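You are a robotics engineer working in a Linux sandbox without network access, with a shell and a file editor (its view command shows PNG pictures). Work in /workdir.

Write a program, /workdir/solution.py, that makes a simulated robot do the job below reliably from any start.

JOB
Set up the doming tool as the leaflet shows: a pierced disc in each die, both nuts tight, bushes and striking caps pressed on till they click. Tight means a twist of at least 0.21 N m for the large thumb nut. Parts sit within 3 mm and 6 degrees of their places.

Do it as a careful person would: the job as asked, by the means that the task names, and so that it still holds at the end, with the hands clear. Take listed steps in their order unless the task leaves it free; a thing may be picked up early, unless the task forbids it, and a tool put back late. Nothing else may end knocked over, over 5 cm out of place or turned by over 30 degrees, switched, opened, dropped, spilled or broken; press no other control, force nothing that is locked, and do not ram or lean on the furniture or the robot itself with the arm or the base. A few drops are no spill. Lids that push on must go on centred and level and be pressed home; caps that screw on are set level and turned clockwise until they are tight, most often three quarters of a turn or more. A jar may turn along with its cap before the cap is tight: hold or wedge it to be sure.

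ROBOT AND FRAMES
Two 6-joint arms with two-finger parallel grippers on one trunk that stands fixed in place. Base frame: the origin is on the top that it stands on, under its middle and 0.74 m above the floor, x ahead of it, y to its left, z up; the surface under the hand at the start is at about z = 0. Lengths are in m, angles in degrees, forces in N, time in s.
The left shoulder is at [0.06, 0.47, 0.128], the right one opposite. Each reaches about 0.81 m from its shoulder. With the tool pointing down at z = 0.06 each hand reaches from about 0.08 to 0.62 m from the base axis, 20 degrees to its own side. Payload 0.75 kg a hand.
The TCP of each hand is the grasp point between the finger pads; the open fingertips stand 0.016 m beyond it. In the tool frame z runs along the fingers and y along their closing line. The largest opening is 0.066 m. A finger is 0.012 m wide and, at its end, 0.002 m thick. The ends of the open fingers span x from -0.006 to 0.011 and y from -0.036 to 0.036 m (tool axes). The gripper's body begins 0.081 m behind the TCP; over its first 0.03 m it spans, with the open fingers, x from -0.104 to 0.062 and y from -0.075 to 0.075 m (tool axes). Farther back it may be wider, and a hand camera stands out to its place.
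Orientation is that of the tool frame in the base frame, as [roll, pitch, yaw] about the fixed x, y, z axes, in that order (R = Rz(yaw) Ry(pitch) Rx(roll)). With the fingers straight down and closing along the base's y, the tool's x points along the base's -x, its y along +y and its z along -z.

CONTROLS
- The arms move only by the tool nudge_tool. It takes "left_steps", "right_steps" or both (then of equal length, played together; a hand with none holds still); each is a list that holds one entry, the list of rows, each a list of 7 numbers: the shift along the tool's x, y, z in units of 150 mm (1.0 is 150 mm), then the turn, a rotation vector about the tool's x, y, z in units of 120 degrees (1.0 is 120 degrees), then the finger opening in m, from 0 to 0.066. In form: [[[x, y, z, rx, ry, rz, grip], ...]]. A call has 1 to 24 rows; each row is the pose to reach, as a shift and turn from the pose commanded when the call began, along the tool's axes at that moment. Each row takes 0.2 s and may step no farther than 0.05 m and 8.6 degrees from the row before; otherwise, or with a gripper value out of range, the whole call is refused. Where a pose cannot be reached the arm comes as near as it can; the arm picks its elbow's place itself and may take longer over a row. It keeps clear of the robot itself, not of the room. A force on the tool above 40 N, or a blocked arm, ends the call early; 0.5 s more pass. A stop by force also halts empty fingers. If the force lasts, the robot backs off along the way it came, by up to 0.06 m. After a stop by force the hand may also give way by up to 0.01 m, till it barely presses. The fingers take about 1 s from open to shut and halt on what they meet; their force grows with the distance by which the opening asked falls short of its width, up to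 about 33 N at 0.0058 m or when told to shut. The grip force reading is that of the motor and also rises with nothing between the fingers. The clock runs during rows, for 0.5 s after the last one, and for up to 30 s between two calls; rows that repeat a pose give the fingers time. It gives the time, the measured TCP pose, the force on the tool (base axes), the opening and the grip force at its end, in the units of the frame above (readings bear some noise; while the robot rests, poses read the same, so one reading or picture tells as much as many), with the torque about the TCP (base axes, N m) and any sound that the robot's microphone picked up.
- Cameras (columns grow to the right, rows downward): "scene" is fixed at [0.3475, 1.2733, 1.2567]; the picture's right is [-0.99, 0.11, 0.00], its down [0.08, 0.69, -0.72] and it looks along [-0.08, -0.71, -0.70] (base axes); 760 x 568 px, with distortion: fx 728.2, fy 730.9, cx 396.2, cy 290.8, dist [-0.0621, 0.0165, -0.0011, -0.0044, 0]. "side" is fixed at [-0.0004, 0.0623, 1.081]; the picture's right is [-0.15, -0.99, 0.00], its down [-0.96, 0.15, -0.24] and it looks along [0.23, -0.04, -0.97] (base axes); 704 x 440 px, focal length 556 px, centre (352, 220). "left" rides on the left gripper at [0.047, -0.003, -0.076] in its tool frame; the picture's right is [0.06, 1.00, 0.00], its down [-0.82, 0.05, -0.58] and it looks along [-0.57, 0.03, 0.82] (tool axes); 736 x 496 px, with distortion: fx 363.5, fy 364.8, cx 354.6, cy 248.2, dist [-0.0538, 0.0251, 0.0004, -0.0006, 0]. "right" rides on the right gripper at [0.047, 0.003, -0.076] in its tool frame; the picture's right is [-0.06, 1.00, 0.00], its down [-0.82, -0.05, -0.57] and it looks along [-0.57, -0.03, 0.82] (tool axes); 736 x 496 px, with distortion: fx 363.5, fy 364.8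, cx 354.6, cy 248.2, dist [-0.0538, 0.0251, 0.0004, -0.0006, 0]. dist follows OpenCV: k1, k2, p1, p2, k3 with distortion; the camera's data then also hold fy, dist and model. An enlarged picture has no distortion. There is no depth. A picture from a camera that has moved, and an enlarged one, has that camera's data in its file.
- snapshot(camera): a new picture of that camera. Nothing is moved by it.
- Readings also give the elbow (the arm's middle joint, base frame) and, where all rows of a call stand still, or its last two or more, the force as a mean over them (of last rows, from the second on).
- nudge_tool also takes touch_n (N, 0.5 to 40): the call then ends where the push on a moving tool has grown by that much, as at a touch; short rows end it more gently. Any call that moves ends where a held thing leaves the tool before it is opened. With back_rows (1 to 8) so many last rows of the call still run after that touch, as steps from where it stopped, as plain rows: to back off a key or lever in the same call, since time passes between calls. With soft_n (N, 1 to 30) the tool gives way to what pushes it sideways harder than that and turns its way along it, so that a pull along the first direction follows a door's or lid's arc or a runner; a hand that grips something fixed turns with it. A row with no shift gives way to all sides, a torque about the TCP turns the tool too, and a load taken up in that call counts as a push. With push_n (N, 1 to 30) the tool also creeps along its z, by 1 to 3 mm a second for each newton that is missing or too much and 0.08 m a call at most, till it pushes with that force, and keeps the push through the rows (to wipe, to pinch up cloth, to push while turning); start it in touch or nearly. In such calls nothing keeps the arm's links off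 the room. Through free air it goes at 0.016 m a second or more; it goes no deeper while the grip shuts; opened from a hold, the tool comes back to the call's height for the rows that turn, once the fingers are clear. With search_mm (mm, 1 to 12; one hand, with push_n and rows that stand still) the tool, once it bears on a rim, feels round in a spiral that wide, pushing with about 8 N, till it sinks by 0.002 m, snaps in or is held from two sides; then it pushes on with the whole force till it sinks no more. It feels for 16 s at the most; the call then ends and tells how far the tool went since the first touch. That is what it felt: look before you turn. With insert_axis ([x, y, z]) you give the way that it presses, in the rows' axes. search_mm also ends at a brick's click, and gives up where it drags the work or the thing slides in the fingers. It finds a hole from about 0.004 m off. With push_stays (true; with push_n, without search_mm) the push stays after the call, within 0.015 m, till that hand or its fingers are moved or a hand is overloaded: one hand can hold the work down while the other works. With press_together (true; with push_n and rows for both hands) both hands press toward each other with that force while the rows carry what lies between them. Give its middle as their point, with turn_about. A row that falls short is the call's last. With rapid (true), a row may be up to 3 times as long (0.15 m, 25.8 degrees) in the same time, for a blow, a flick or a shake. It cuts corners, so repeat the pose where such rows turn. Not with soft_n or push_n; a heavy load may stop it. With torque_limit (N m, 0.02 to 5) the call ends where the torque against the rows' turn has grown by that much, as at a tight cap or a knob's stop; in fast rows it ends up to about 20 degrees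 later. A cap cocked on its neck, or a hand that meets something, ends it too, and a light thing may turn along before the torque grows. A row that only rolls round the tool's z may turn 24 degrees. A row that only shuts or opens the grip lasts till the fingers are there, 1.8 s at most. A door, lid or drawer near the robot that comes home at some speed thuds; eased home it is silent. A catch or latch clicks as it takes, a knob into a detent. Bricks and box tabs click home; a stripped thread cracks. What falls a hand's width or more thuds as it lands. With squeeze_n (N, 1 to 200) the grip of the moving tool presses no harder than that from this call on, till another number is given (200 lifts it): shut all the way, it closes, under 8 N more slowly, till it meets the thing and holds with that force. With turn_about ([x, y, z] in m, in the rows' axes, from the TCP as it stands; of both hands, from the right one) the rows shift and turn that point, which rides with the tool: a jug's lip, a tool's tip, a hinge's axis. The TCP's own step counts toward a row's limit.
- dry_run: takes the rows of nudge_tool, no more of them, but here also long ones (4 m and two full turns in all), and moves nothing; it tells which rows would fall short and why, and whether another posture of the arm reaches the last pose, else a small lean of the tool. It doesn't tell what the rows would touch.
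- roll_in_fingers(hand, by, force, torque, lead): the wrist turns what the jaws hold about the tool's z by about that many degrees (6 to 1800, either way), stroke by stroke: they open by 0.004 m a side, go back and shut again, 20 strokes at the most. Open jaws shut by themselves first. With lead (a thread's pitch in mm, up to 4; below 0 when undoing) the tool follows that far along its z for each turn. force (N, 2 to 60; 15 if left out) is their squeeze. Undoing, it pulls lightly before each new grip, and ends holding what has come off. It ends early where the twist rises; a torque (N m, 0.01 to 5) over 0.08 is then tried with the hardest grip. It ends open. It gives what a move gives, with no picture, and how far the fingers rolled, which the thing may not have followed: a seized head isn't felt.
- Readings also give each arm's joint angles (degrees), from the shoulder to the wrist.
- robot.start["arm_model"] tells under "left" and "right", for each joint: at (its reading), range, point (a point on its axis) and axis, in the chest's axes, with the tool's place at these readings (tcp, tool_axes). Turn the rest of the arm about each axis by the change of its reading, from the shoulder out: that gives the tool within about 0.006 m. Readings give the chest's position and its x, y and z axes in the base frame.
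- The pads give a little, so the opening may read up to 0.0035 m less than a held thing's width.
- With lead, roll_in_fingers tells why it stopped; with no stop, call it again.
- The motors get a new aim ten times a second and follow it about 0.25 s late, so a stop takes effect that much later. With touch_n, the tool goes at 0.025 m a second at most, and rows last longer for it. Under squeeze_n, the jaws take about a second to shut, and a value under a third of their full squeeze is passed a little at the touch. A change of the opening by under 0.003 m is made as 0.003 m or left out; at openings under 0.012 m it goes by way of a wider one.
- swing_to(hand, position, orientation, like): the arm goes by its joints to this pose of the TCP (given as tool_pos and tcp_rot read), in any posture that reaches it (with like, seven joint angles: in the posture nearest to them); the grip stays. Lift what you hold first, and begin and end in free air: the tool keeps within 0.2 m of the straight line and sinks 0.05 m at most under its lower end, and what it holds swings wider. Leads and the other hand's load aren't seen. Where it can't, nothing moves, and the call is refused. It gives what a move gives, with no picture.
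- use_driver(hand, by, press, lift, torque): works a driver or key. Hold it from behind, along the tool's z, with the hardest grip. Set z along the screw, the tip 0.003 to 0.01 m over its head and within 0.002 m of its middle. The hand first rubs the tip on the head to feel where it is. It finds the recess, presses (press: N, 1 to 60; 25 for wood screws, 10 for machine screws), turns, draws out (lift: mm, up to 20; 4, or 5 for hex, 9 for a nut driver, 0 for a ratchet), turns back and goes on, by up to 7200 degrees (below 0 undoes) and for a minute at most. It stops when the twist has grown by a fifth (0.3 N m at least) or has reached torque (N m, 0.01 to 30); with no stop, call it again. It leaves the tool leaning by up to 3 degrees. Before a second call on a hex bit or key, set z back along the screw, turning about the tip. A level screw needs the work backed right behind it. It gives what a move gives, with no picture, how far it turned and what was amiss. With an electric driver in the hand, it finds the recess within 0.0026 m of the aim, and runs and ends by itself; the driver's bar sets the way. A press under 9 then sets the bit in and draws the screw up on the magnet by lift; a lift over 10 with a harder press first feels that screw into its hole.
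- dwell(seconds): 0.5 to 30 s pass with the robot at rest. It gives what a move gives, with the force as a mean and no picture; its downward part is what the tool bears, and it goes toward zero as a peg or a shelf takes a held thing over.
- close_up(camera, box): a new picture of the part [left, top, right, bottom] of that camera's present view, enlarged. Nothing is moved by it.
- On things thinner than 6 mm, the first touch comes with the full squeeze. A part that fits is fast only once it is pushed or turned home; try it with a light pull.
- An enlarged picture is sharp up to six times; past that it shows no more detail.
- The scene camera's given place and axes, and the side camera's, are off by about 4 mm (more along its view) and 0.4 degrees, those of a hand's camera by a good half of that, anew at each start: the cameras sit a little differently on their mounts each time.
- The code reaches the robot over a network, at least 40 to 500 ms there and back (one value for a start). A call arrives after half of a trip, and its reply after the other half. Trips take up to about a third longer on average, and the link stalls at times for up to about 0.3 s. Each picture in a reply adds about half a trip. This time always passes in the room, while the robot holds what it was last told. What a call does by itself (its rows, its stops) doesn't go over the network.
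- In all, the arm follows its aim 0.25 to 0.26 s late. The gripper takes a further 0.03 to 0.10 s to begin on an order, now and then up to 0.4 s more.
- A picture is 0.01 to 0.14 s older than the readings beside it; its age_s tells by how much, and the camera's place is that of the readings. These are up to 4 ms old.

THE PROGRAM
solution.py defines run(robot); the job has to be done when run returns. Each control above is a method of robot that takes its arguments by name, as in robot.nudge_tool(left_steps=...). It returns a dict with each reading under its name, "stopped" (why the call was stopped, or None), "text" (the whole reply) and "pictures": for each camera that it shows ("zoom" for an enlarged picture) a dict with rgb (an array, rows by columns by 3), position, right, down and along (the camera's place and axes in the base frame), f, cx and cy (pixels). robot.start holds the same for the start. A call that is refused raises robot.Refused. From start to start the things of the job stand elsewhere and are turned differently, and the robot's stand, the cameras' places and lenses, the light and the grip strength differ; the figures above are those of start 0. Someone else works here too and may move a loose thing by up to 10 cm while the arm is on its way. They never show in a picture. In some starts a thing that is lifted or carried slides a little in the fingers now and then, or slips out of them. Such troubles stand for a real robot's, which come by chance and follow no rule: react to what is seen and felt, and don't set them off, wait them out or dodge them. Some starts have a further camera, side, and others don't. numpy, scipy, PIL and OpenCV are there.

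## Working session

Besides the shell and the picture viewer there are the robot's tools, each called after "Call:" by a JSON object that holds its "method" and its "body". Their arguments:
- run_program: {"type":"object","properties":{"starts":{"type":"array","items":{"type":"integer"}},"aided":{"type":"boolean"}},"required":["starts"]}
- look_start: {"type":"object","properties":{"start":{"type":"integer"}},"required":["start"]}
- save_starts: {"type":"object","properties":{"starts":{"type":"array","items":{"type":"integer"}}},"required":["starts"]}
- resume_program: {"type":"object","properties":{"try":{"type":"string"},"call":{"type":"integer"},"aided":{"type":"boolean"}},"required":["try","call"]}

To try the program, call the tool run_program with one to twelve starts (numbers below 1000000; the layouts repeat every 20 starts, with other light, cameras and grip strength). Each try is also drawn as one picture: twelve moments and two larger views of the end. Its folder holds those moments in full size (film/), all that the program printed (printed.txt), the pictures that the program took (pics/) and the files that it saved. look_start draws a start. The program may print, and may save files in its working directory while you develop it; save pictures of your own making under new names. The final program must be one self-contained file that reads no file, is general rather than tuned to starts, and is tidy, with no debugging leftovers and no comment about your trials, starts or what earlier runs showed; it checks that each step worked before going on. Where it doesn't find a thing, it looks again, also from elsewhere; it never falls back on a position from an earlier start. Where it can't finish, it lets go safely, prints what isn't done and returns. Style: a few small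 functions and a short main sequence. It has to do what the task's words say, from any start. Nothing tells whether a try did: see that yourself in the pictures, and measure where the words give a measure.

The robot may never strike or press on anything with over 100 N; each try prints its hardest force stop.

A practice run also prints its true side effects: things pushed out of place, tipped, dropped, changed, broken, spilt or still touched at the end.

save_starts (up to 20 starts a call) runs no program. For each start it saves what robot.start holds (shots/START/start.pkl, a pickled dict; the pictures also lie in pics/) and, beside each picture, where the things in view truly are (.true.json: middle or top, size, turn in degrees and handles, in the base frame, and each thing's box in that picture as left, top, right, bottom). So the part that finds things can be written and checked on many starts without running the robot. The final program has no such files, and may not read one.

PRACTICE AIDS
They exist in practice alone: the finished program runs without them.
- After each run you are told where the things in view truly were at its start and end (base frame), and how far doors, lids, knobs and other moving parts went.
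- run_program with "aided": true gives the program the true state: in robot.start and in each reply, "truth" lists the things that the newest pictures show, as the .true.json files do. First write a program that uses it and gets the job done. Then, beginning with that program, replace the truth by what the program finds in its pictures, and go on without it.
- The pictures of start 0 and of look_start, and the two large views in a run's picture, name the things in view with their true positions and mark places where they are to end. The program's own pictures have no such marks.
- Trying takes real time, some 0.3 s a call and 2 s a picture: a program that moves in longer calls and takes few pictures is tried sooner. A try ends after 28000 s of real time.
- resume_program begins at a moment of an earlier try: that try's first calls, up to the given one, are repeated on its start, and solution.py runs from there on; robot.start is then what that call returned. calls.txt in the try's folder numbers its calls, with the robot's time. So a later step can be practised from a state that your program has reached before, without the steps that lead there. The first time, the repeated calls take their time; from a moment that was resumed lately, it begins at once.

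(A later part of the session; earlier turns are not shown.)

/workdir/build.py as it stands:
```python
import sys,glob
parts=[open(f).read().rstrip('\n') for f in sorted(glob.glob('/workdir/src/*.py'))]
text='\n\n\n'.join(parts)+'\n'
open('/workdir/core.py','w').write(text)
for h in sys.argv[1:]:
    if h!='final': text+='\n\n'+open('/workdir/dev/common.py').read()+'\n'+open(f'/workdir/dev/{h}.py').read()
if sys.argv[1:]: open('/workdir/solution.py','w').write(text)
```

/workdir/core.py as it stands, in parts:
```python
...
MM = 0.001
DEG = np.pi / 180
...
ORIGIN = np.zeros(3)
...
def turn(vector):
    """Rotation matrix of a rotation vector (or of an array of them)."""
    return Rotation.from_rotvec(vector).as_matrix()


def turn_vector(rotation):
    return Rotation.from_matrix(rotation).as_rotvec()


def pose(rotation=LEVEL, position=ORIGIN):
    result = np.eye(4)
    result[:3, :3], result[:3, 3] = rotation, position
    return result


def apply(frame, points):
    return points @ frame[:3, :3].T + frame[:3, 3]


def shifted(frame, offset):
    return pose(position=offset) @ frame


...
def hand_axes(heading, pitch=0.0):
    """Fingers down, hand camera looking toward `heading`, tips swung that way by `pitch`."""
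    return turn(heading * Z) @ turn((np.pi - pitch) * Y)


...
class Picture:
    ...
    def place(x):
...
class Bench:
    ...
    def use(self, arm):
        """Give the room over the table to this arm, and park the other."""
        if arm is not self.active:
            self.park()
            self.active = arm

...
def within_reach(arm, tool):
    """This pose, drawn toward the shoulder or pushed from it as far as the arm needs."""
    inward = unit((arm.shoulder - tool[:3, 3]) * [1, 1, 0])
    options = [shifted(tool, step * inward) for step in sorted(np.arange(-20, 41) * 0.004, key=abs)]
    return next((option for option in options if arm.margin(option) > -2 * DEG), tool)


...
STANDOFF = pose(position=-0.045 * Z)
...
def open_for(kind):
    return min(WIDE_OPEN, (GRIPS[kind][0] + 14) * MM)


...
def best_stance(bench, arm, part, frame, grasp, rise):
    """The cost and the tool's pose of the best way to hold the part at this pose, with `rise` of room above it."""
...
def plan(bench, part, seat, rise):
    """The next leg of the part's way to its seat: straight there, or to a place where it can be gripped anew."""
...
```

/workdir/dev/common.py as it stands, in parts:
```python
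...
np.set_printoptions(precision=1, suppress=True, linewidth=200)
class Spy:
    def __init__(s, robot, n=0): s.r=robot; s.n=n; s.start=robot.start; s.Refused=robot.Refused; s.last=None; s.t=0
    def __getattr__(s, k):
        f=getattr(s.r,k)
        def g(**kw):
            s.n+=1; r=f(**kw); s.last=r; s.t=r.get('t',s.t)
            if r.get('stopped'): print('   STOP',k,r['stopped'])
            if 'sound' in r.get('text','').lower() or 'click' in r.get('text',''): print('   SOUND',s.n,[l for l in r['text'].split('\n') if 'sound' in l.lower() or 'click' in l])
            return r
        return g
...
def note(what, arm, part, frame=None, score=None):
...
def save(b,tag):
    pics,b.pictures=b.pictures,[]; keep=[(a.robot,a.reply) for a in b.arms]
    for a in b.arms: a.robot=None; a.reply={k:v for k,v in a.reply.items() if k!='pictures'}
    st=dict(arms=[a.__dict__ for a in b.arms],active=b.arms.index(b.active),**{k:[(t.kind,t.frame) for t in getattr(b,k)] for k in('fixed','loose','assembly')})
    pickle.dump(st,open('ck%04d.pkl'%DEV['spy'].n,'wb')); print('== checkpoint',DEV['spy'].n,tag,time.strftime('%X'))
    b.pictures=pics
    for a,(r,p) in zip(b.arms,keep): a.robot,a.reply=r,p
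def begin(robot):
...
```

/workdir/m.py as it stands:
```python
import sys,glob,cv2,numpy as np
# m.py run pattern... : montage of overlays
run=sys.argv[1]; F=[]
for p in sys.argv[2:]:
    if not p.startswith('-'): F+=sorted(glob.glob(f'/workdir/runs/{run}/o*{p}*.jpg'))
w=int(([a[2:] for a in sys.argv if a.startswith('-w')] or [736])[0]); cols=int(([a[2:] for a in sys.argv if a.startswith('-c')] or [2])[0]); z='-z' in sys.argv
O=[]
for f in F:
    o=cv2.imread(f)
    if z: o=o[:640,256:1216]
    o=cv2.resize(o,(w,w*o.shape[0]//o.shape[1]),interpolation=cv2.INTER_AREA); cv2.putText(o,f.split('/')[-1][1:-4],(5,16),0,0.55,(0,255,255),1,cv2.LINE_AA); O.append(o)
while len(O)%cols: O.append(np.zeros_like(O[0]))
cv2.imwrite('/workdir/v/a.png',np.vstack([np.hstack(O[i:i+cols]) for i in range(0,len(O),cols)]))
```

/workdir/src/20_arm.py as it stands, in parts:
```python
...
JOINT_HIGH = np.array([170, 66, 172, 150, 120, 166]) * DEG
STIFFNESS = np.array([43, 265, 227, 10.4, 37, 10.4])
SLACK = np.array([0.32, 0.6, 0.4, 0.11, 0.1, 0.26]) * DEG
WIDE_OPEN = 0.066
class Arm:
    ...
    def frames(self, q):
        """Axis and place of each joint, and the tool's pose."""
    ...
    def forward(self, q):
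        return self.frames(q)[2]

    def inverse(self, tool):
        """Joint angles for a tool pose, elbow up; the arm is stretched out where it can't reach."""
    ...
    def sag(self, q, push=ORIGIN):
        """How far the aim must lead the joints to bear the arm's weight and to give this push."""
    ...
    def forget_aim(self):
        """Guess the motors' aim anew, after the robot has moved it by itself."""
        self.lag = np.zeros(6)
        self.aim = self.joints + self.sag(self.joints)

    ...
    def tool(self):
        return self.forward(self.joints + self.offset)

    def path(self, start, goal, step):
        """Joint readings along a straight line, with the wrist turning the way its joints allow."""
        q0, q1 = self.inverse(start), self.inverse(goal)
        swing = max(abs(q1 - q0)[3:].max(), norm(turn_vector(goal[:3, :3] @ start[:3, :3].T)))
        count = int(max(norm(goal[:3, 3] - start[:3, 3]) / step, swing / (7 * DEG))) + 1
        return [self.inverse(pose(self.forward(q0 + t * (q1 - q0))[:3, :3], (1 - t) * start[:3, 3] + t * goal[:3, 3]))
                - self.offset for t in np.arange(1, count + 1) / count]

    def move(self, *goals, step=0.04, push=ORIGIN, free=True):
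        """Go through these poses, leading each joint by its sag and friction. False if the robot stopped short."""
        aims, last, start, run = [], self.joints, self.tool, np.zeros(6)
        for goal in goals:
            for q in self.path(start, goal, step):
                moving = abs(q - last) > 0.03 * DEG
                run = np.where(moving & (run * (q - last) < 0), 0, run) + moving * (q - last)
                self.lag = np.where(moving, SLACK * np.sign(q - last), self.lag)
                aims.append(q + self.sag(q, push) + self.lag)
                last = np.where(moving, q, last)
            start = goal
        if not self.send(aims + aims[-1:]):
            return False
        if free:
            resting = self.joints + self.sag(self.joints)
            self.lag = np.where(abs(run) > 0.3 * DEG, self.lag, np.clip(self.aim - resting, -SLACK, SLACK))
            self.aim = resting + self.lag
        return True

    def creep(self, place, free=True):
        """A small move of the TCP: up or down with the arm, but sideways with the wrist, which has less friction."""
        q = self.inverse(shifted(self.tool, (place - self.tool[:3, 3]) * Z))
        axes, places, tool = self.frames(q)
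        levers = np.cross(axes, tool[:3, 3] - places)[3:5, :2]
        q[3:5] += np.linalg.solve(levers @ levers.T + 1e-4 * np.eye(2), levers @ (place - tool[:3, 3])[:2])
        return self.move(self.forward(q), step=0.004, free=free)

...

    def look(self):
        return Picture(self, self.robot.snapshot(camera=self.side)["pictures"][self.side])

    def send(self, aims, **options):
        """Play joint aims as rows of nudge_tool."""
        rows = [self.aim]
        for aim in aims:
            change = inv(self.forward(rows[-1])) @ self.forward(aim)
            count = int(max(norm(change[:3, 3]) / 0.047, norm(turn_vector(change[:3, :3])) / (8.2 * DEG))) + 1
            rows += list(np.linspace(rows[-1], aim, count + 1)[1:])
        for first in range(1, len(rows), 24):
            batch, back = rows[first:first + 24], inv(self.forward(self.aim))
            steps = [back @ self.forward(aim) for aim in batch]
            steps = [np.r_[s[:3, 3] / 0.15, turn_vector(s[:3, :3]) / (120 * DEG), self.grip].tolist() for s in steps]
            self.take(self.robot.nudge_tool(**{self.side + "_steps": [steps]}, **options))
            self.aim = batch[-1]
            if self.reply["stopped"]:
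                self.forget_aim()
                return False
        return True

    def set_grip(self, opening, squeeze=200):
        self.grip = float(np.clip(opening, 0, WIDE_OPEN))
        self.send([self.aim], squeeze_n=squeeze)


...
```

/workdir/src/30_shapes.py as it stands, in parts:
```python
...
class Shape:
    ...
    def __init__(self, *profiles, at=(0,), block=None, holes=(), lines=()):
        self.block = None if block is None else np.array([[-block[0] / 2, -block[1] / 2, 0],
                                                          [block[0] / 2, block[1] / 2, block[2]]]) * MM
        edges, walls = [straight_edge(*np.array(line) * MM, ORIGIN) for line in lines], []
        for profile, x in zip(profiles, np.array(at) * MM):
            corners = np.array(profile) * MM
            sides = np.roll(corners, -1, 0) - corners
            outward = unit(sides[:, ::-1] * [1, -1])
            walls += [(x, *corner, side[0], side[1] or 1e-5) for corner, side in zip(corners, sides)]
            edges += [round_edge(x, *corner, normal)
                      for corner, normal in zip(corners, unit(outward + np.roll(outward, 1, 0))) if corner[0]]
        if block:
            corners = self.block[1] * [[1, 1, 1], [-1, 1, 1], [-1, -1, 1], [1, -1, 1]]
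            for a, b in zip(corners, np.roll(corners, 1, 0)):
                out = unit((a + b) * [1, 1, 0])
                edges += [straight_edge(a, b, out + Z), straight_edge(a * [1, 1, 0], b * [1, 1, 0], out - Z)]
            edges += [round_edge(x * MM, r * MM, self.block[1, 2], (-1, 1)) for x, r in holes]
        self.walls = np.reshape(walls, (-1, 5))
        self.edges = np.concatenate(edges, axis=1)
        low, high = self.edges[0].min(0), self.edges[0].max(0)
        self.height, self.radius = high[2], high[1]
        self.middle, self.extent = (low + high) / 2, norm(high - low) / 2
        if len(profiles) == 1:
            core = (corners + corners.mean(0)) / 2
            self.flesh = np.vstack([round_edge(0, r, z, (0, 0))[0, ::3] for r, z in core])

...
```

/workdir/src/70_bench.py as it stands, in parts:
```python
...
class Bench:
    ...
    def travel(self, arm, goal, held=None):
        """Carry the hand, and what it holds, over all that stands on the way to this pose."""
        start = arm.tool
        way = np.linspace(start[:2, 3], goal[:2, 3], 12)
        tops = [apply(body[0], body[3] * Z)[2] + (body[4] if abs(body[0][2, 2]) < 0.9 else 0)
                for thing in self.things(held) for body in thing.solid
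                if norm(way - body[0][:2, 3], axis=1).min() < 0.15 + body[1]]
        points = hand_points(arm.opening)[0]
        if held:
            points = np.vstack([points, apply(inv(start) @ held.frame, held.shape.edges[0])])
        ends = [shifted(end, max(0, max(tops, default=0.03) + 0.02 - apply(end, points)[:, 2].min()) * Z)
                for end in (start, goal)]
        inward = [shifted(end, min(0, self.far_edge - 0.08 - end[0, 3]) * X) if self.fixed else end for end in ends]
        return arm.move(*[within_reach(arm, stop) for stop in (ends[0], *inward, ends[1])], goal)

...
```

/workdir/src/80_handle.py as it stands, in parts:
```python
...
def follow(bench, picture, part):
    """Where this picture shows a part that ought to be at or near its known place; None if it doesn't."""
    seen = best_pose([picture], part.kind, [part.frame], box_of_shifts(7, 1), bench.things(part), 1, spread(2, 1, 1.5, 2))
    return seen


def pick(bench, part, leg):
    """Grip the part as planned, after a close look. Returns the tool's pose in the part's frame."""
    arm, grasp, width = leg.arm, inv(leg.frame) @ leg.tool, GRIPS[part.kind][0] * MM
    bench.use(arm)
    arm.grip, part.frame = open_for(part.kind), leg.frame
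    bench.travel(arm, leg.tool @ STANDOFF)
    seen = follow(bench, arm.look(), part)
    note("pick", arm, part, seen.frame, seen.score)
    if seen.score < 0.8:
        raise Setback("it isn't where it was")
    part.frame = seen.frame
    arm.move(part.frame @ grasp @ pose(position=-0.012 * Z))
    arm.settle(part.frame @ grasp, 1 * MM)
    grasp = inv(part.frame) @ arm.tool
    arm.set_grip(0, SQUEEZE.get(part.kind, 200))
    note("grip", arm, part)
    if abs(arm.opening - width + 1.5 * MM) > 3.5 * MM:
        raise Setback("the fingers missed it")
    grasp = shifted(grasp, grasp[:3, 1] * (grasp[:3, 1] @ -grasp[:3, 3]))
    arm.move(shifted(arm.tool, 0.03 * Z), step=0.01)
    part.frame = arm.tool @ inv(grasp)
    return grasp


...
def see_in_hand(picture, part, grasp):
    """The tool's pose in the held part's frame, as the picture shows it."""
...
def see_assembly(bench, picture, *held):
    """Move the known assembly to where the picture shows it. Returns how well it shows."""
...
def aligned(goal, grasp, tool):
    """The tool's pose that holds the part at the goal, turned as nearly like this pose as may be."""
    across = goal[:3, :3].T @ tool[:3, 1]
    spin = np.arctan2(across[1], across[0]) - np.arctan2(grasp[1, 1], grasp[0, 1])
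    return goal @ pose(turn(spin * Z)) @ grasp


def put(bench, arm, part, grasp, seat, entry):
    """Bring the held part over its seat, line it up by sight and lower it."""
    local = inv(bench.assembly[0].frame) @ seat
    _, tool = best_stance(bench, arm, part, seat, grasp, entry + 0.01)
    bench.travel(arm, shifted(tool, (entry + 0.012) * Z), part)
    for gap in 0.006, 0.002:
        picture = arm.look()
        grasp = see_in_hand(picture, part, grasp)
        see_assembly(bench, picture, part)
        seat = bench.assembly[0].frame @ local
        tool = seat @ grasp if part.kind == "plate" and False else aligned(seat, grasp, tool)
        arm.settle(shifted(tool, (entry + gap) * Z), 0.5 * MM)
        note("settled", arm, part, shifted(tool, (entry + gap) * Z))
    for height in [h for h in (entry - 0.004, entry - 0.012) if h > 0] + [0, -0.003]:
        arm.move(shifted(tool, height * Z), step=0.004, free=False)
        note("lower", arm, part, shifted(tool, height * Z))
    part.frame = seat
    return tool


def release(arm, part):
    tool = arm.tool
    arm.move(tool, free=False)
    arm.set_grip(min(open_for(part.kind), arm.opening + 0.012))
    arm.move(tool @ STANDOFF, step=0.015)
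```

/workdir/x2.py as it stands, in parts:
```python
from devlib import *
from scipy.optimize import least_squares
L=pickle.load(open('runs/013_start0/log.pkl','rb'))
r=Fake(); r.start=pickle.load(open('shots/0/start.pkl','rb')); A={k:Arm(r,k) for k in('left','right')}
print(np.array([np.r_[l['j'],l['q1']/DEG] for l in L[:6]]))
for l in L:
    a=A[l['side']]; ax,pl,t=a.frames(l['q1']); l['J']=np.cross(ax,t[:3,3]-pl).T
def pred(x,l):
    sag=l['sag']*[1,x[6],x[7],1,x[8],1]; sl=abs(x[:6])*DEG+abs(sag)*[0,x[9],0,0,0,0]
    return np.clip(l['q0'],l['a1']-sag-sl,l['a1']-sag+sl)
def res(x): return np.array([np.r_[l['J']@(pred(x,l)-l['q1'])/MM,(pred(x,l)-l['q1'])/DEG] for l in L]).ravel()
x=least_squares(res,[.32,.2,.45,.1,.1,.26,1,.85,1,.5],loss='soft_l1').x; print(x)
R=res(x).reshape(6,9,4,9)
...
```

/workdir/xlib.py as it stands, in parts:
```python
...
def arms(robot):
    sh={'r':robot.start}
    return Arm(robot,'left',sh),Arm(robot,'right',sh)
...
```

```bash
cd /workdir && cat >> x2.py <<'E'
for k,l in enumerate(L[:24]+L[72:84]): print(k%4,l['n'],'da',(l['a1']-l['a0'])[[1,2,4]]/DEG,'dq',(l['q1']-l['q0'])[[1,2,4]]/DEG,'res',(l['a1']-l['q1']-l['sag'])[[1,2,4]]/DEG,'q %.1f'%(l['q1'][2]/DEG),'dt %.2f'%(l['t']-(L[:24]+L[72:84])[k-1]['t']-0.2*(l['n']+1)),l['J']@(l['q1']-pred(x,l))/MM)
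E
python3 x2.py | tail -36
```

```text
0 2 da [  5.62 -14.79   8.73] dq [  5.26 -14.29   8.67] res [ 0.97 -0.74  0.04] q 39.5 dt -111.60 [-2.28  0.44  0.31]
1 1 da [-0.59  1.66 -1.07] dq [-0.03  0.34 -0.7 ] res [ 0.41  0.59 -0.32] q 39.8 dt 0.60 [-0.52  0.27  0.56]
2 2 da [-0.34  1.78 -1.44] dq [ 0.05  1.67 -1.43] res [ 0.02  0.69 -0.33] q 41.5 dt 0.60 [-0.59 -0.11  0.37]
3 1 da [ 0.08  1.01 -1.09] dq [-0.08  1.26 -1.18] res [ 0.17  0.44 -0.24] q 42.8 dt 0.70 [-0.55  0.4   0.27]
0 1 da [-0.93 -1.2   2.35] dq [-0.27 -0.31  1.71] res [-0.49 -0.45  0.39] q 42.5 dt 0.60 [3.15 1.01 2.65]
1 4 da [ 0.11  0.95 -1.06] dq [-0.11  0.32 -0.61] res [-0.26  0.18 -0.05] q 42.8 dt 0.60 [-0.26  0.58 -0.7 ]
2 1 da [ 0.1  0.4 -0.5] dq [ 0.13 -0.2  -0.14] res [-0.29  0.78 -0.41] q 42.6 dt 0.60 [-0.1   0.1   0.05]
3 1 da [ 0.09  1.   -1.09] dq [-0.02  1.   -1.17] res [-0.18  0.78 -0.32] q 43.6 dt 0.60 [-0.07 -0.17  1.54]
0 1 da [-2.3   1.25  1.01] dq [-2.    2.2   0.26] res [-0.51 -0.17  0.42] q 45.8 dt 0.70 [ 0.3   1.57 -0.44]
1 2 da [-0.47  1.98 -1.51] dq [-0.41  1.89 -1.36] res [-0.56 -0.08  0.27] q 47.7 dt 0.60 [-0.45  0.32 -0.41]
2 4 da [-0.43  3.05 -2.61] dq [-0.3   2.69 -2.39] res [-0.69  0.28  0.06] q 50.3 dt 0.60 [-0.27  0.01  0.28]
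3 4 da [-0.52  3.22 -2.68] dq [-0.29  2.84 -2.55] res [-0.93  0.66 -0.08] q 53.2 dt 0.60 [ 0.76 -0.39  0.06]
0 1 da [-1.39 -3.3   4.54] dq [-1.52 -2.28  4.28] res [-0.81 -0.37  0.18] q 50.9 dt 0.80 [ 0.48 -0.    0.52]
1 2 da [ 0.15  2.03 -2.19] dq [-0.01  1.22 -1.91] res [-0.65  0.45 -0.09] q 52.1 dt 0.80 [ 0.    0.06 -0.32]
2 4 da [ 0.25  1.85 -2.11] dq [-0.01  2.04 -2.13] res [-0.39  0.27 -0.07] q 54.2 dt 0.70 [-0.13  0.63 -1.34]
3 2 da [-0.57  2.13 -1.56] dq [-0.06  1.85 -1.49] res [-0.9   0.55 -0.15] q 56.0 dt 0.60 [ 0.27  0.05 -0.4 ]
0 2 da [  7.6  -19.35  11.71] dq [  5.96 -18.04  11.17] res [ 0.79 -0.76  0.39] q 38.0 dt 0.60 [-2.21 -1.12 -1.42]
1 1 da [-0.67  1.81 -1.14] dq [ 0.22  0.97 -0.86] res [-0.09  0.08  0.11] q 38.9 dt 0.70 [-0.7  -0.26 -4.56]
2 2 da [-1.07  3.11 -2.03] dq [-0.38  3.   -2.02] res [-0.78  0.19  0.09] q 41.9 dt 0.60 [-0.    0.18 -0.9 ]
3 1 da [-0.14  1.4  -1.26] dq [-0.2   1.43 -1.24] res [-0.72  0.16  0.06] q 43.4 dt 0.60 [-0.15  0.36 -0.51]
0 1 da [-0.66 -1.69  2.41] dq [-0.57 -1.09  2.2 ] res [-0.82 -0.44  0.26] q 42.3 dt 0.60 [ 0.59 -0.01  0.32]
1 2 da [-0.63  3.45 -2.81] dq [-0.96  3.07 -2.72] res [-0.5  -0.06  0.18] q 45.4 dt 0.60 [0.03 0.92 0.33]
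2 2 da [-0.01  2.31 -2.3 ] dq [-0.18  2.65 -2.47] res [-0.33 -0.41  0.35] q 48.0 dt 0.60 [-0.18  1.37 -3.37]
3 1 da [-0.24  1.   -0.76] dq [-0.19  0.95 -0.76] res [-0.39 -0.35  0.34] q 49.0 dt 0.70 [-0.56  1.04 -2.94]
0 1 da [-2.38 -2.37  3.68] dq [-1.61 -1.48  3.24] res [-0.47 -0.48  0.14] q 89.4 dt 67.30 [0.05 0.48 1.04]
1 1 da [ 0.35  0.09 -0.44] dq [-0.03 -0.03 -0.44] res [-0.09 -0.36  0.15] q 89.4 dt 0.70 [ 0.81 -0.88  0.41]
2 2 da [ 0.48  0.48 -0.96] dq [-0.02 -0.03 -0.68] res [ 0.4   0.16 -0.13] q 89.4 dt 0.60 [ 0.24 -0.06  0.3 ]
3 1 da [ 0.12  0.42 -0.54] dq [-0.03  0.29 -0.76] res [0.54 0.29 0.1 ] q 89.7 dt 0.60 [-0.07  0.26 -1.  ]
0 1 da [ 1.95 -5.25  3.26] dq [ 1.87 -4.39  3.22] res [ 0.65 -0.57  0.12] q 85.3 dt 0.60 [-0.48  0.62 -0.29]
1 7 da [ 0.55  1.52 -2.07] dq [ 0.64  0.44 -1.81] res [ 0.57  0.51 -0.13] q 85.7 dt 0.60 [-0.16 -0.13 -0.19]
2 2 da [ 0.28  1.96 -2.23] dq [ 0.2   2.11 -2.22] res [ 0.64  0.35 -0.14] q 87.8 dt 0.60 [-0.27  0.76 -0.45]
3 7 da [ 0.73  1.28 -2.01] dq [ 0.9   1.   -1.99] res [ 0.49  0.63 -0.16] q 88.8 dt 0.70 [ 0.19 -0.42 -0.23]
0 2 da [-2.79 -2.94  5.74] dq [-1.8  -1.92  5.62] res [-0.52 -0.38 -0.06] q 86.9 dt 0.60 [-0.73  0.24  1.37]
1 4 da [ 0.16  0.94 -1.1 ] dq [-0.03 -0.04 -0.91] res [-0.33  0.6  -0.24] q 86.9 dt 0.60 [-0.11 -0.14  0.65]
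2 1 da [ 0.18  0.91 -1.09] dq [-0.07  0.98 -1.13] res [-0.08  0.54 -0.19] q 87.9 dt 0.60 [-0.04  0.1   0.59]
3 4 da [ 0.49  1.65 -2.13] dq [ 0.04  1.6  -2.14] res [ 0.37  0.58 -0.18] q 89.5 dt 0.60 [-0.07 -0.21  0.01]
```

```bash
cd /workdir && python3 - <<'E'
s=open('src/20_arm.py').read()
s=s.replace("STIFFNESS = np.array([43, 265, 227, 10.4, 37, 10.4])","STIFFNESS = np.array([43, 252, 249, 10.4, 37, 10.4])")
s=s.replace("SLACK = np.array([0.32, 0.6, 0.4, 0.11, 0.1, 0.26]) * DEG","SLACK = np.array([0.31, 0.12, 0.46, 0.13, 0.12, 0.3]) * DEG")
a=s.index("    def move(self"); b=s.index("    def creep(self")
s=s[:a]+'''    def slack(self, q):
        """How far the aim must lead each joint to overcome its friction."""
        return SLACK + abs(self.sag(q)) * [0, 0.49, 0, 0, 0, 0]

    def move(self, *goals, step=0.04, push=ORIGIN, free=True):
        """Go through these poses, leading each joint by its sag and friction. False if the robot stopped short."""
        aims, before, last, start = [], self.joints, self.joints, self.tool
        lead = np.clip((self.aim - before - self.sag(before)) / self.slack(before), -1, 1)
        for goal in goals:
            for q in self.path(start, goal, step):
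                moving = abs(q - last) > 0.04 * DEG
                lead, last = np.where(moving, np.sign(q - last), lead), np.where(moving, q, last)
                aims.append(q + self.sag(q, push) + lead * self.slack(q))
            start = goal
        if not self.send(aims + aims[-1:]):
            return False
        if free:
            resting, slack = self.joints + self.sag(self.joints), self.slack(self.joints)
            slid = lead * (self.joints - before) > 0.15 * DEG
            self.aim += 0.6 * slid * (resting + lead * slack - self.aim)
            self.aim = np.clip(self.aim, resting - slack, resting + slack)
        return True

'''+s[b:]
s=s.replace("        self.lag = np.zeros(6)\n","").replace("self.aim = batch[-1]","self.aim = batch[-1].copy()")
open('src/20_arm.py','w').write(s)
E
cat > dev/e2.py <<'E'
def run(robot):
    b=begin(robot); rng=np.random.default_rng(0); L=[]
    for arm,h,p,c in ((b.arms[0],-70,10,[0.32,-0.0,0.13]),(b.arms[0],-70,30,[0.32,-0.09,0.13]),(b.arms[0],-20,0,[0.3,0.3,0.1]),(b.arms[1],30,0,[0.3,-0.1,0.14])):
        b.use(arm)
        for k in range(4):
            G=pose(hand_axes((h+rng.normal()*8)*DEG,p*DEG),c+rng.normal(size=3)*[.01,.01,0])
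            arm.move(within_reach(arm,shifted(G,0.03*Z+rng.normal(size=3)*[.03,.03,0]))); arm.move(within_reach(arm,shifted(G,0.03*Z)),shifted(G,0.012*Z)); line='%s'%((arm.tool[:3,3]-G[:3,3]-0.012*Z)/MM)
            G=shifted(G,rng.normal(size=3)*[.001,.001,0]); arm.move(shifted(G,0.006*Z),step=0.012); line+='%s'%((arm.tool[:3,3]-G[:3,3]-0.006*Z)/MM)
            for z in 2,2,2,-4,-12:
                P=G[:3,3]+z*MM*Z; arm.creep(np.r_[P[:2],min(P[2],arm.tool[2,3])]); line+=' %s'%((arm.tool[:3,3]-P)/MM)
            print(line,'%.1f'%(norm(turn_vector(G[:3,:3]@arm.tool[:3,:3].T))/DEG))
E
python3 build.py e2
```

```text
(no output)
```

Call:
{"method": "resume_program", "body": {"try": "010_start0", "call": 193}}

```text
start 0: the program ran to its end; ended at 437 s after 129 calls; force stops 0; side effects: none; picture: runs/014_start0/film.png
truly, at the start (base frame, m): die bolster middle [0.328, -0.013, 0.046], turned -89.0 degrees; guide plate middle [0.333, -0.365, 0.026], turned -5.0 degrees; cup die middle [0.43, 0.332, 0.024], turned -90.0 degrees; pierced disc middle [0.35, 0.355, 0.024], turned -90.0 degrees; post sleeve middle [0.355, 0.178, 0.03], turned 39.0 degrees; thick washer middle [0.285, 0.365, 0.021], turned -90.0 degrees; doming punch middle [0.409, -0.11, 0.018], turned 175.0 degrees; cup die middle [0.43, 0.228, 0.024], turned -90.0 degrees; pierced disc middle [0.35, 0.28, 0.024], turned -90.0 degrees; post sleeve middle [0.257, 0.184, 0.03], turned 41.0 degrees; thick washer middle [0.285, 0.25, 0.021], turned -90.0 degrees; doming punch middle [0.429, -0.288, 0.044], turned -95.0 degrees; large thumb nut middle [0.243, 0.325, 0.017], turned -90.0 degrees; guide bush middle [0.334, -0.2, 0.02], turned -140.0 degrees; striking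 cap middle [0.235, -0.18, 0.019], turned 144.0 degrees; large thumb nut middle [0.404, 0.151, 0.008], turned 11.0 degrees
truly, at the end (base frame, m): die bolster middle [0.328, -0.013, 0.046], turned -89.0 degrees; guide plate middle [0.333, -0.365, 0.026], turned -5.0 degrees; cup die middle [0.329, -0.05, 0.033], turned -120.0 degrees; pierced disc middle [0.329, -0.05, 0.046], turned -15.0 degrees; post sleeve middle [0.327, 0.084, 0.039], turned 25.0 degrees; doming punch middle [0.409, -0.11, 0.018], turned 175.0 degrees; cup die middle [0.327, 0.022, 0.033], turned -90.0 degrees; pierced disc middle [0.326, 0.022, 0.046], turned -117.0 degrees; post sleeve middle [0.33, -0.111, 0.039], turned 55.0 degrees; doming punch middle [0.429, -0.288, 0.044], turned -95.0 degrees; large thumb nut middle [0.243, 0.325, 0.017], turned -90.0 degrees; guide bush middle [0.334, -0.2, 0.02], turned -140.0 degrees; striking cap middle [0.235, -0.18, 0.019], turned 144.0 degrees; large thumb nut middle [0.404, 0.151, 0.008], turned 11.0 degrees; guide bush middle [0.341, -0.28, 0.02], turned -95.0 degrees; striking cap middle [0.239, -0.256, 0.019], turned -3.0 degrees
[-0.6  1.5  1.8][-1.4  0.7 -3.9] [-1.   0.3 -0.2] [ 1.2 -0.6 -0.3] [-0.   0.  -2.2] [-0.4 -0.1  0.4] [-0.1 -0.7  1. ] 0.7
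[ 4.5  3.  -0.5][-2.8 -0.1 -0.9] [ 0.2 -0.2  2.1] [-0.3 -0.2 -0.2] [-0.4 -0.1 -0.1] [ 1.1  0.7 -0.4] [-0.5  0.  -0.4] 0.8
[-4.9 -3.6 -1.1][ 1.8  1.3 -0. ] [-0.   0.4 -2.4] [ 0.1  0.4 -2.5] [-0.3 -0.7 -2.5] [ 0.7 -0.  -0. ] [ 0.2  0.8 -1.5] 1.3
[ 0.2 -0.6 -0.1][ 0.8  0.6 -2.2] [0.7 0.3 1.1] [-0.1  0.4 -0.8] [-0.   0.7 -0.8] [-0.5 -0.4  0.8] [ 0.3 -0.4  0.8] 0.6
[ 0.7 -0.8 -8.5][ 1.1 -0.  -2.3] [ 0.7 -0.2  1.3] [-0.9 -0.8 -2.4] [-0.1  0.1 -3. ] [ 0.5 -0.4  0.5] [ 0.5 -0.2 -0.2] 0.6
[2.6 1.6 0.4][-0.7  1.  -2.1] [-0.7  0.8 -1.9] [ 0.1 -0.6 -2. ] [-0.2 -0.  -3.9] [-0.  -0.2 -0.6] [ 0.7 -0.   1.3] 0.4
[-2.  -0.9 -2.9][ 0.3  0.8 -0.9] [-0.5 -0.2 -2. ] [ 1.1  0.6 -3. ] [-1.  -0.8 -2.8] [0.1 0.3 0.6] [ 0.5  0.  -0.2] 0.2
[-0.5 -0.9 -7.3][ 0.9  0.2 -2.6] [-0.6 -0.5 -1.3] [ 0.5  0.3 -1.6] [ 0.3  0.9 -2.4] [-1.5  1.3 -2.3] [0.1 0.  2.5] 0.7
[-2.1  0.4  0.7][-1.3  1.  -2.2] [ 0.   0.2 -0.9] [-0.1  0.3 -1. ] [-0.4 -0.1 -1.4] [ 0.6 -0.   0.6] [0.5 0.3 0.8] 0.5
[-1.8  0.5  0.5][-0.4 -1.   0.1] [-1.  -0.9 -0.2] [ 0.2  0.8 -2.4] [-0.2  0.5 -2.4] [ 1.1 -0.7  0.9] [ 0.7 -0.7 -0.4] 0.9
[-1.2 -0.5  0. ][-0.1  0.7 -0.7] [ 0.6 -0.2  0.5] [-0.9  0.1 -1. ] [-0.2 -0.4 -1.8] [ 0.1 -0.   0.2] [0.  0.2 0.2] 0.4
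[-0.7  0.2 -0.1][ 0.5  1.9 -1.1] [ 0.9 -0.1  0.2] [-1.5  0.3 -1.4] [-0.3 -0.3 -1.9] [ 1.5 -0.7  0.4] [ 0.9  0.1 -0.9] 0.8
[0.5 1.9 0.4][-0.8 -0.2 -2.3] [-0.2  0.4 -0.4] [-0.3 -2.  -1.6] [ 0.3 -0.  -1.9] [0.4 0.4 0.6] [-0.6 -0.2  0.8] 0.3
[ 2.4  0.1 -5. ][-1.2 -0.3 -1.4] [-0.5  0.2 -0.5] [-0.5  0.1 -0.7] [ 1.2 -1.  -1.5] [-0.4 -0.6 -0.7] [ 0.1  0.1 -0.4] 0.4
[-1.6  1.1 -0. ][ 1.1  0.5 -0.4] [ 0.1 -0.5  0.3] [-0.1 -1.  -1.3] [-0.5  0.1 -1.9] [-0.3 -0.1 -1.4] [-0.1  0.2  0.8] 0.6
[-0.3  0.9  1.7][ 0.2 -0.7 -2.1] [ 0.1 -0.6  0. ] [-0.5  0.1 -1.2] [-0.3 -0.3 -1.4] [0.1 0.2 0.5] [-0. -0. -0.] 0.5
```

```bash
cd /workdir && python3 - <<'E'
s=open('src/20_arm.py').read()
a=s.index("    def creep(self"); b=s.index("    def look(self)")
s=s[:a]+'''    def creep(self, place, point=ORIGIN, free=True):
        """Lower a point that rides with the tool to a place. The wrist, which has least friction, steers sideways."""
        q = self.inverse(shifted(self.tool, min(0, (place - apply(self.tool, point))[2]) * Z))
        axes, places, tool = self.frames(q)
        levers = np.cross(axes, apply(tool, point) - places)[3:5, :2]
        q[3:5] += np.linalg.solve(levers @ levers.T + 1e-4 * np.eye(2), levers @ (place - apply(tool, point))[:2])
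        return self.move(self.forward(q), step=0.004, free=free)

    def settle(self, place, point=ORIGIN, tolerance=0.7 * MM):
        """Creep till the point is that near to the place."""
        for _ in range(4):
            self.creep(place, point)
            error = apply(self.tool, point) - place
            if norm(error[:2]) < tolerance and error[2] < tolerance:
                break

'''+s[b:]
open('src/20_arm.py','w').write(s)

s=open('src/70_bench.py').read()
s=s.replace('''        return arm.move(*[within_reach(arm, stop) for stop in (ends[0], *inward, ends[1])], goal)''','''        arm.move(*[within_reach(arm, stop) for stop in (ends[0], *inward, ends[1])])
        arm.move(goal, step=0.015)''')
open('src/70_bench.py','w').write(s)

s=open('src/80_handle.py').read()
s=s.replace('''    arm.move(part.frame @ grasp @ pose(position=-0.012 * Z))
    arm.settle(part.frame @ grasp, 1 * MM)
''','''    tool = part.frame @ grasp
    arm.move(tool @ pose(position=-0.02 * Z), shifted(tool, 0.007 * Z), step=0.012)
    arm.settle(tool[:3, 3], tolerance=1.2 * MM)
''')
a=s.index("def put(")
s=s[:a]+'''def put(bench, arm, part, grasp, seat, entry):
    """Bring the held part over its seat, line it up by sight and lower it."""
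    local = inv(bench.assembly[0].frame) @ seat
    _, tool = best_stance(bench, arm, part, seat, grasp, entry + 0.01)
    bench.travel(arm, shifted(tool, (entry + 0.016) * Z), part)
    for gap in 0.008, 0.003:
        picture = arm.look()
        grasp = see_in_hand(picture, part, grasp)
        if seat[2, 3] > 0.01:
            see_assembly(bench, picture, part)
        seat = bench.assembly[0].frame @ local
        tool = seat @ pose(turn(np.pi * Z * ((seat @ grasp)[:3, 0] @ tool[:3, 0] < 0))) @ grasp if part.kind == "plate" else aligned(seat, grasp, tool)
        mouth = inv(grasp)[:3, 3]
        if gap > 0.005:
            arm.move(shifted(tool, (entry + gap) * Z), step=0.006)
        else:
            arm.settle(seat[:3, 3] + (entry + gap) * Z, mouth)
        note("settled", arm, part, shifted(tool, (entry + gap) * Z))
    for height in [h for h in (entry, entry - 0.004, entry - 0.012) if h > 0] + [0, -0.003]:
        arm.creep(seat[:3, 3] + height * Z, mouth, free=False)
        note("lower", arm, part, shifted(tool, height * Z))
    part.frame = seat
    return tool


def release(arm, part):
    tool = arm.tool
    arm.move(tool, free=False)
    arm.set_grip(min(open_for(part.kind), arm.opening + 0.012))
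    arm.move(tool @ STANDOFF, step=0.015)
'''
open('src/80_handle.py','w').write(s)
E
cat > dev/e1.py <<'E'
SEATS=[("die",36,17.2,23.5),("disc",36,49.7,49.7),("sleeve",98,17.2,91),("plate",0,59.5,91),("washer",98,69.5,91)]
def run(robot):
    b=begin(robot)
    for k,x,z,e in SEATS:
        for sg in (1,-1)[:1+(x>0)]:
          if sum(t.kind==k for t in b.assembly)>(sg<0): continue
          part=[t for t in b.loose if t.kind==k][0]
          while part in b.loose:
            seat=b.assembly[0].frame@pose(position=np.array([sg*x,0,z])*MM)
            leg=plan(b,part,seat,(e-z+12)*MM); arm=leg.arm; final=leg.goal is seat
            g=pick(b,part,leg); put(b,arm,part,g,leg.goal,(e-z)*MM*final); release(arm,part)
            if k=='disc': part.frame=shifted(part.frame,-0.0042*Z)
            p=arm.look()
            if final: b.loose.remove(part); b.assembly.append(part); see_assembly(b,p)
            s=follow(b,p,part); note('check',arm,part,s.frame,s.score)
            if not final: part.frame=s.frame
            save(b,k)
E
python3 build.py e1
```

```text
(no output)
```

Call:
{"method": "resume_program", "body": {"try": "010_start0", "call": 193}}

```text
start 0: the program crashed; ended at 292 s after 5 calls; force stops 0; side effects: none; picture: runs/015_start0/film.png
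truly, at the start (base frame, m): die bolster middle [0.328, -0.013, 0.046], turned -89.0 degrees; guide plate middle [0.333, -0.365, 0.026], turned -5.0 degrees; cup die middle [0.43, 0.332, 0.024], turned -90.0 degrees; pierced disc middle [0.35, 0.355, 0.024], turned -90.0 degrees; post sleeve middle [0.355, 0.178, 0.03], turned 39.0 degrees; thick washer middle [0.285, 0.365, 0.021], turned -90.0 degrees; doming punch middle [0.409, -0.11, 0.018], turned 175.0 degrees; cup die middle [0.43, 0.228, 0.024], turned -90.0 degrees; pierced disc middle [0.35, 0.28, 0.024], turned -90.0 degrees; post sleeve middle [0.257, 0.184, 0.03], turned 41.0 degrees; thick washer middle [0.285, 0.25, 0.021], turned -90.0 degrees; doming punch middle [0.429, -0.288, 0.044], turned -95.0 degrees; large thumb nut middle [0.243, 0.325, 0.017], turned -90.0 degrees; guide bush middle [0.334, -0.2, 0.02], turned -140.0 degrees; striking cap middle [0.235, -0.18, 0.019], turned 144.0 degrees; large thumb nut middle [0.404, 0.151, 0.008], turned 11.0 degrees
truly, at the end (base frame, m): die bolster middle [0.328, -0.013, 0.046], turned -89.0 degrees; guide plate middle [0.333, -0.365, 0.026], turned -5.0 degrees; cup die middle [0.329, -0.05, 0.033], turned -120.0 degrees; pierced disc middle [0.329, -0.05, 0.046], turned -15.0 degrees; post sleeve middle [0.327, 0.084, 0.039], turned 25.0 degrees; doming punch middle [0.409, -0.11, 0.018], turned 175.0 degrees; cup die middle [0.327, 0.022, 0.033], turned -90.0 degrees; pierced disc middle [0.326, 0.022, 0.046], turned -117.0 degrees; post sleeve middle [0.33, -0.111, 0.039], turned 55.0 degrees; doming punch middle [0.429, -0.288, 0.044], turned -95.0 degrees; large thumb nut middle [0.243, 0.325, 0.017], turned -90.0 degrees; guide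 bush middle [0.334, -0.2, 0.02], turned -140.0 degrees; striking cap middle [0.235, -0.18, 0.019], turned 144.0 degrees; large thumb nut middle [0.404, 0.151, 0.008], turned 11.0 degrees; guide bush middle [0.341, -0.28, 0.02], turned -95.0 degrees; striking cap middle [0.239, -0.256, 0.019], turned -3.0 degrees
Traceback (most recent call last):
  File "solution.py", line 1244, in run
    g=pick(b,part,leg); put(b,arm,part,g,leg.goal,(e-z)*MM*final); release(arm,part)
  File "solution.py", line 1088, in pick
    seen = follow(bench, arm.look(), part)
  File "solution.py", line 1078, in follow
    seen = best_pose([picture], part.kind, [part.frame], box_of_shifts(7, 1), bench.things(part), 1, spread(2, 1, 1.5, 2))
  File "solution.py", line 768, in best_pose
    part.score = edges / GOOD_LOOK.get(kind, 0.6) * min(1, 0.3 + colour_match(pictures, part, others) / 0.6)
                                                                 ~~~~~~~~~~~~^^^^^^^^^^^^^^^^^^^^^^^^
  File "solution.py", line 721, in colour_match
    points, total, count = apply(thing.frame, thing.shape.flesh), 0, 3
                                              ^^^^^^^^^^^^^^^^^
AttributeError: 'Shape' object has no attribute 'flesh'
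```

```bash
cd /workdir && cat runs/015_start0/printed.txt; python3 m.py 015_start0 plate washer -c4 -w440
```

```text
Traceback (most recent call last):
  File "solution.py", line 1244, in run
    g=pick(b,part,leg); put(b,arm,part,g,leg.goal,(e-z)*MM*final); release(arm,part)
  File "solution.py", line 1088, in pick
    seen = follow(bench, arm.look(), part)
  File "solution.py", line 1078, in follow
    seen = best_pose([picture], part.kind, [part.frame], box_of_shifts(7, 1), bench.things(part), 1, spread(2, 1, 1.5, 2))
  File "solution.py", line 768, in best_pose
    part.score = edges / GOOD_LOOK.get(kind, 0.6) * min(1, 0.3 + colour_match(pictures, part, others) / 0.6)
                                                                 ~~~~~~~~~~~~^^^^^^^^^^^^^^^^^^^^^^^^
  File "solution.py", line 721, in colour_match
    points, total, count = apply(thing.frame, thing.shape.flesh), 0, 3
                                              ^^^^^^^^^^^^^^^^^
AttributeError: 'Shape' object has no attribute 'flesh'Traceback (most recent call last):
  File "/workdir/m.py", line 13, in <module>
    cv2.imwrite('/workdir/v/a.png',np.vstack([np.hstack(O[i:i+cols]) for i in range(0,len(O),cols)]))
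                                   ~~~~~~~~~^^^^^^^^^^^^^^^^^^^^^^^^^^^^^^^^^^^^^^^^^^^^^^^^^^^^^^^^
    return _nx.concatenate(arrs, 0, dtype=dtype, casting=casting)
           ~~~~~~~~~~~~~~~^^^^^^^^^^^^^^^^^^^^^^^^^^^^^^^^^^^^^^^
ValueError: need at least one array to concatenate
```

View /workdir/v/a.png

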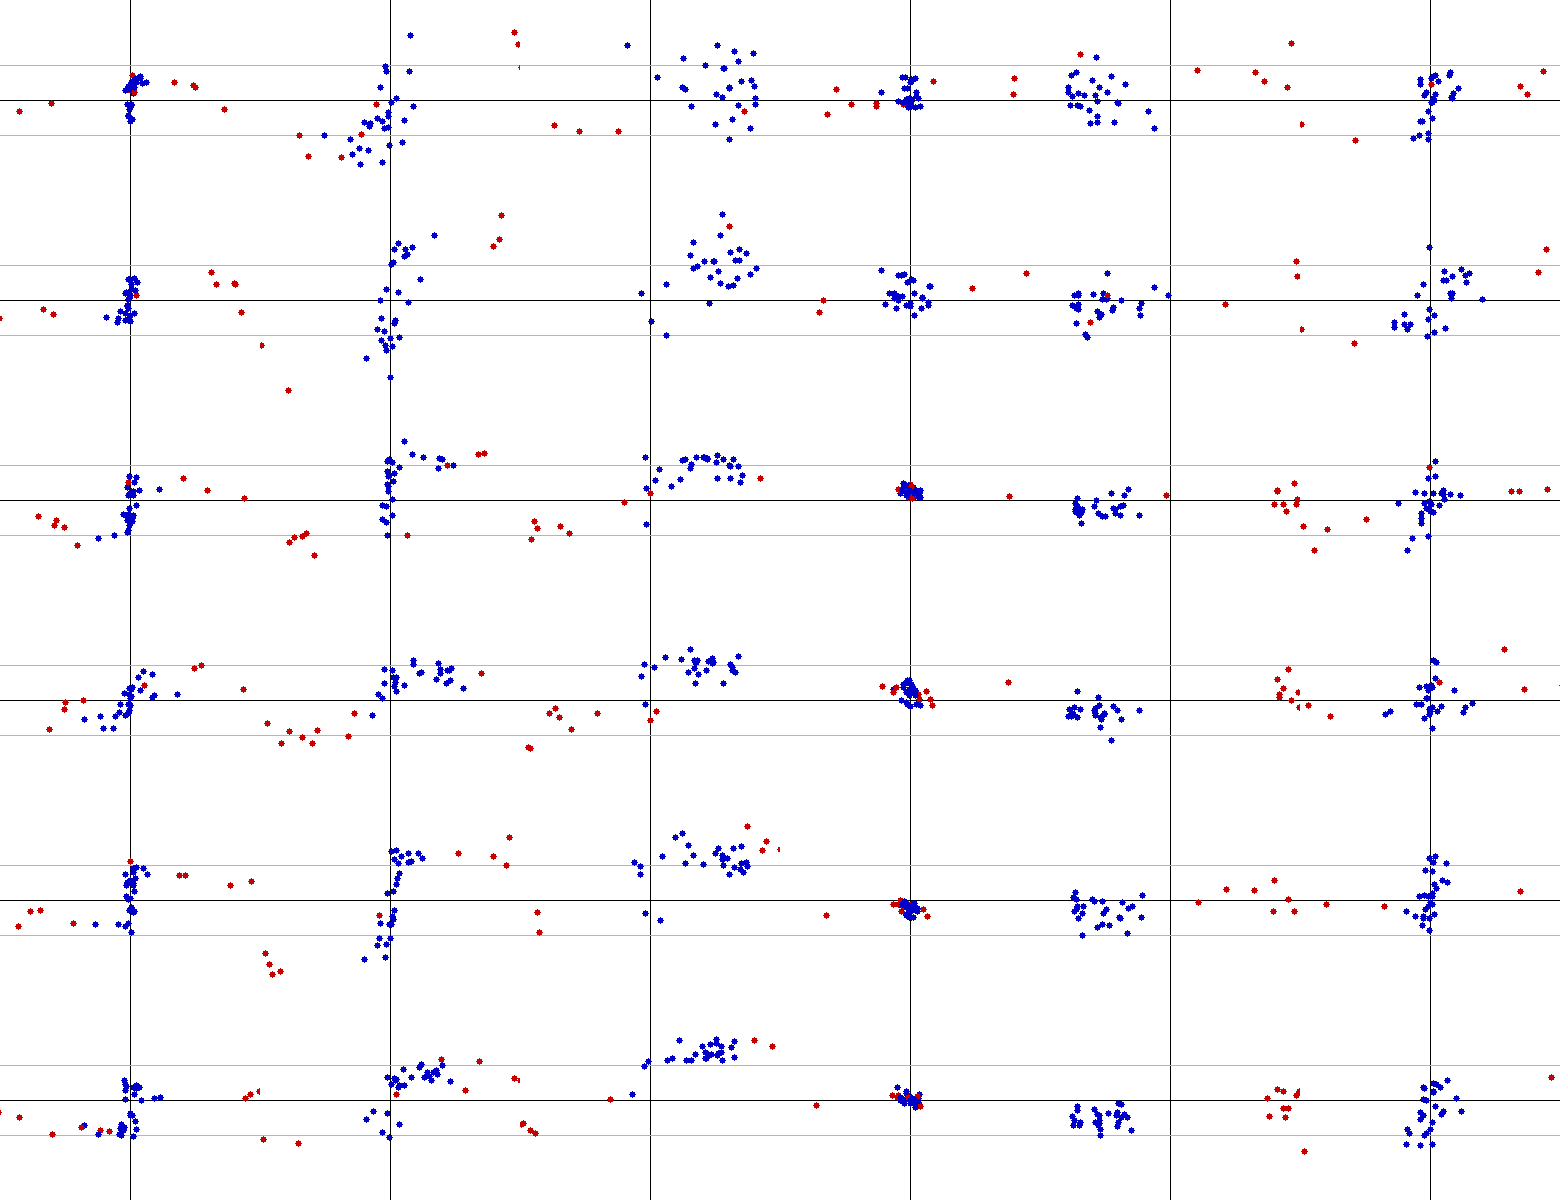

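```bash
cd /workdir && python3 - <<'E'
s=open('src/30_shapes.py').read()
s=s.replace('''        if len(profiles) == 1:
''','''        if block:
            self.flesh = self.edges[0] * [0.9, 0.9, 0] + self.height * Z
        elif profiles:
''')
open('src/30_shapes.py','w').write(s)
s=open('dev/common.py').read()
s=s.replace("class Spy:","_log=open('log.txt','w',buffering=1); _print=print\ndef print(*a,**k): _print(*a,file=_log,**k)\nclass Spy:")
open('dev/common.py','w').write(s)
E
python3 build.py e1
```

```text
(no output)
```

Call:
{"method": "resume_program", "body": {"try": "010_start0", "call": 193}}

```text
start 0: the program ran to its end; ended at 430 s after 101 calls; force stops 0; side effects: none; picture: runs/016_start0/film.png
truly, at the start (base frame, m): die bolster middle [0.328, -0.013, 0.046], turned -89.0 degrees; guide plate middle [0.333, -0.365, 0.026], turned -5.0 degrees; cup die middle [0.43, 0.332, 0.024], turned -90.0 degrees; pierced disc middle [0.35, 0.355, 0.024], turned -90.0 degrees; post sleeve middle [0.355, 0.178, 0.03], turned 39.0 degrees; thick washer middle [0.285, 0.365, 0.021], turned -90.0 degrees; doming punch middle [0.409, -0.11, 0.018], turned 175.0 degrees; cup die middle [0.43, 0.228, 0.024], turned -90.0 degrees; pierced disc middle [0.35, 0.28, 0.024], turned -90.0 degrees; post sleeve middle [0.257, 0.184, 0.03], turned 41.0 degrees; thick washer middle [0.285, 0.25, 0.021], turned -90.0 degrees; doming punch middle [0.429, -0.288, 0.044], turned -95.0 degrees; large thumb nut middle [0.243, 0.325, 0.017], turned -90.0 degrees; guide bush middle [0.334, -0.2, 0.02], turned -140.0 degrees; striking cap middle [0.235, -0.18, 0.019], turned 144.0 degrees; large thumb nut middle [0.404, 0.151, 0.008], turned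 11.0 degrees
truly, at the end (base frame, m): die bolster middle [0.328, -0.013, 0.046], turned -89.0 degrees; guide plate middle [0.27, -0.014, 0.017], turned 91.0 degrees; cup die middle [0.329, -0.05, 0.033], turned -120.0 degrees; pierced disc middle [0.329, -0.05, 0.046], turned -15.0 degrees; post sleeve middle [0.327, 0.084, 0.039], turned 25.0 degrees; thick washer middle [0.312, -0.092, 0.02], turned -33.0 degrees; doming punch middle [0.409, -0.11, 0.018], turned 175.0 degrees; cup die middle [0.327, 0.022, 0.033], turned -90.0 degrees; pierced disc middle [0.327, 0.022, 0.046], turned -117.0 degrees; post sleeve middle [0.331, -0.111, 0.039], turned 49.0 degrees; thick washer middle [0.31, 0.059, 0.024], turned 14.0 degrees; doming punch middle [0.429, -0.288, 0.044], turned -95.0 degrees; large thumb nut middle [0.243, 0.325, 0.017], turned -90.0 degrees; guide bush middle [0.334, -0.2, 0.02], turned -140.0 degrees; striking cap middle [0.235, -0.18, 0.019], turned 144.0 degrees; large thumb nut middle [0.404, 0.151, 0.008], turned 11.0 degrees
```

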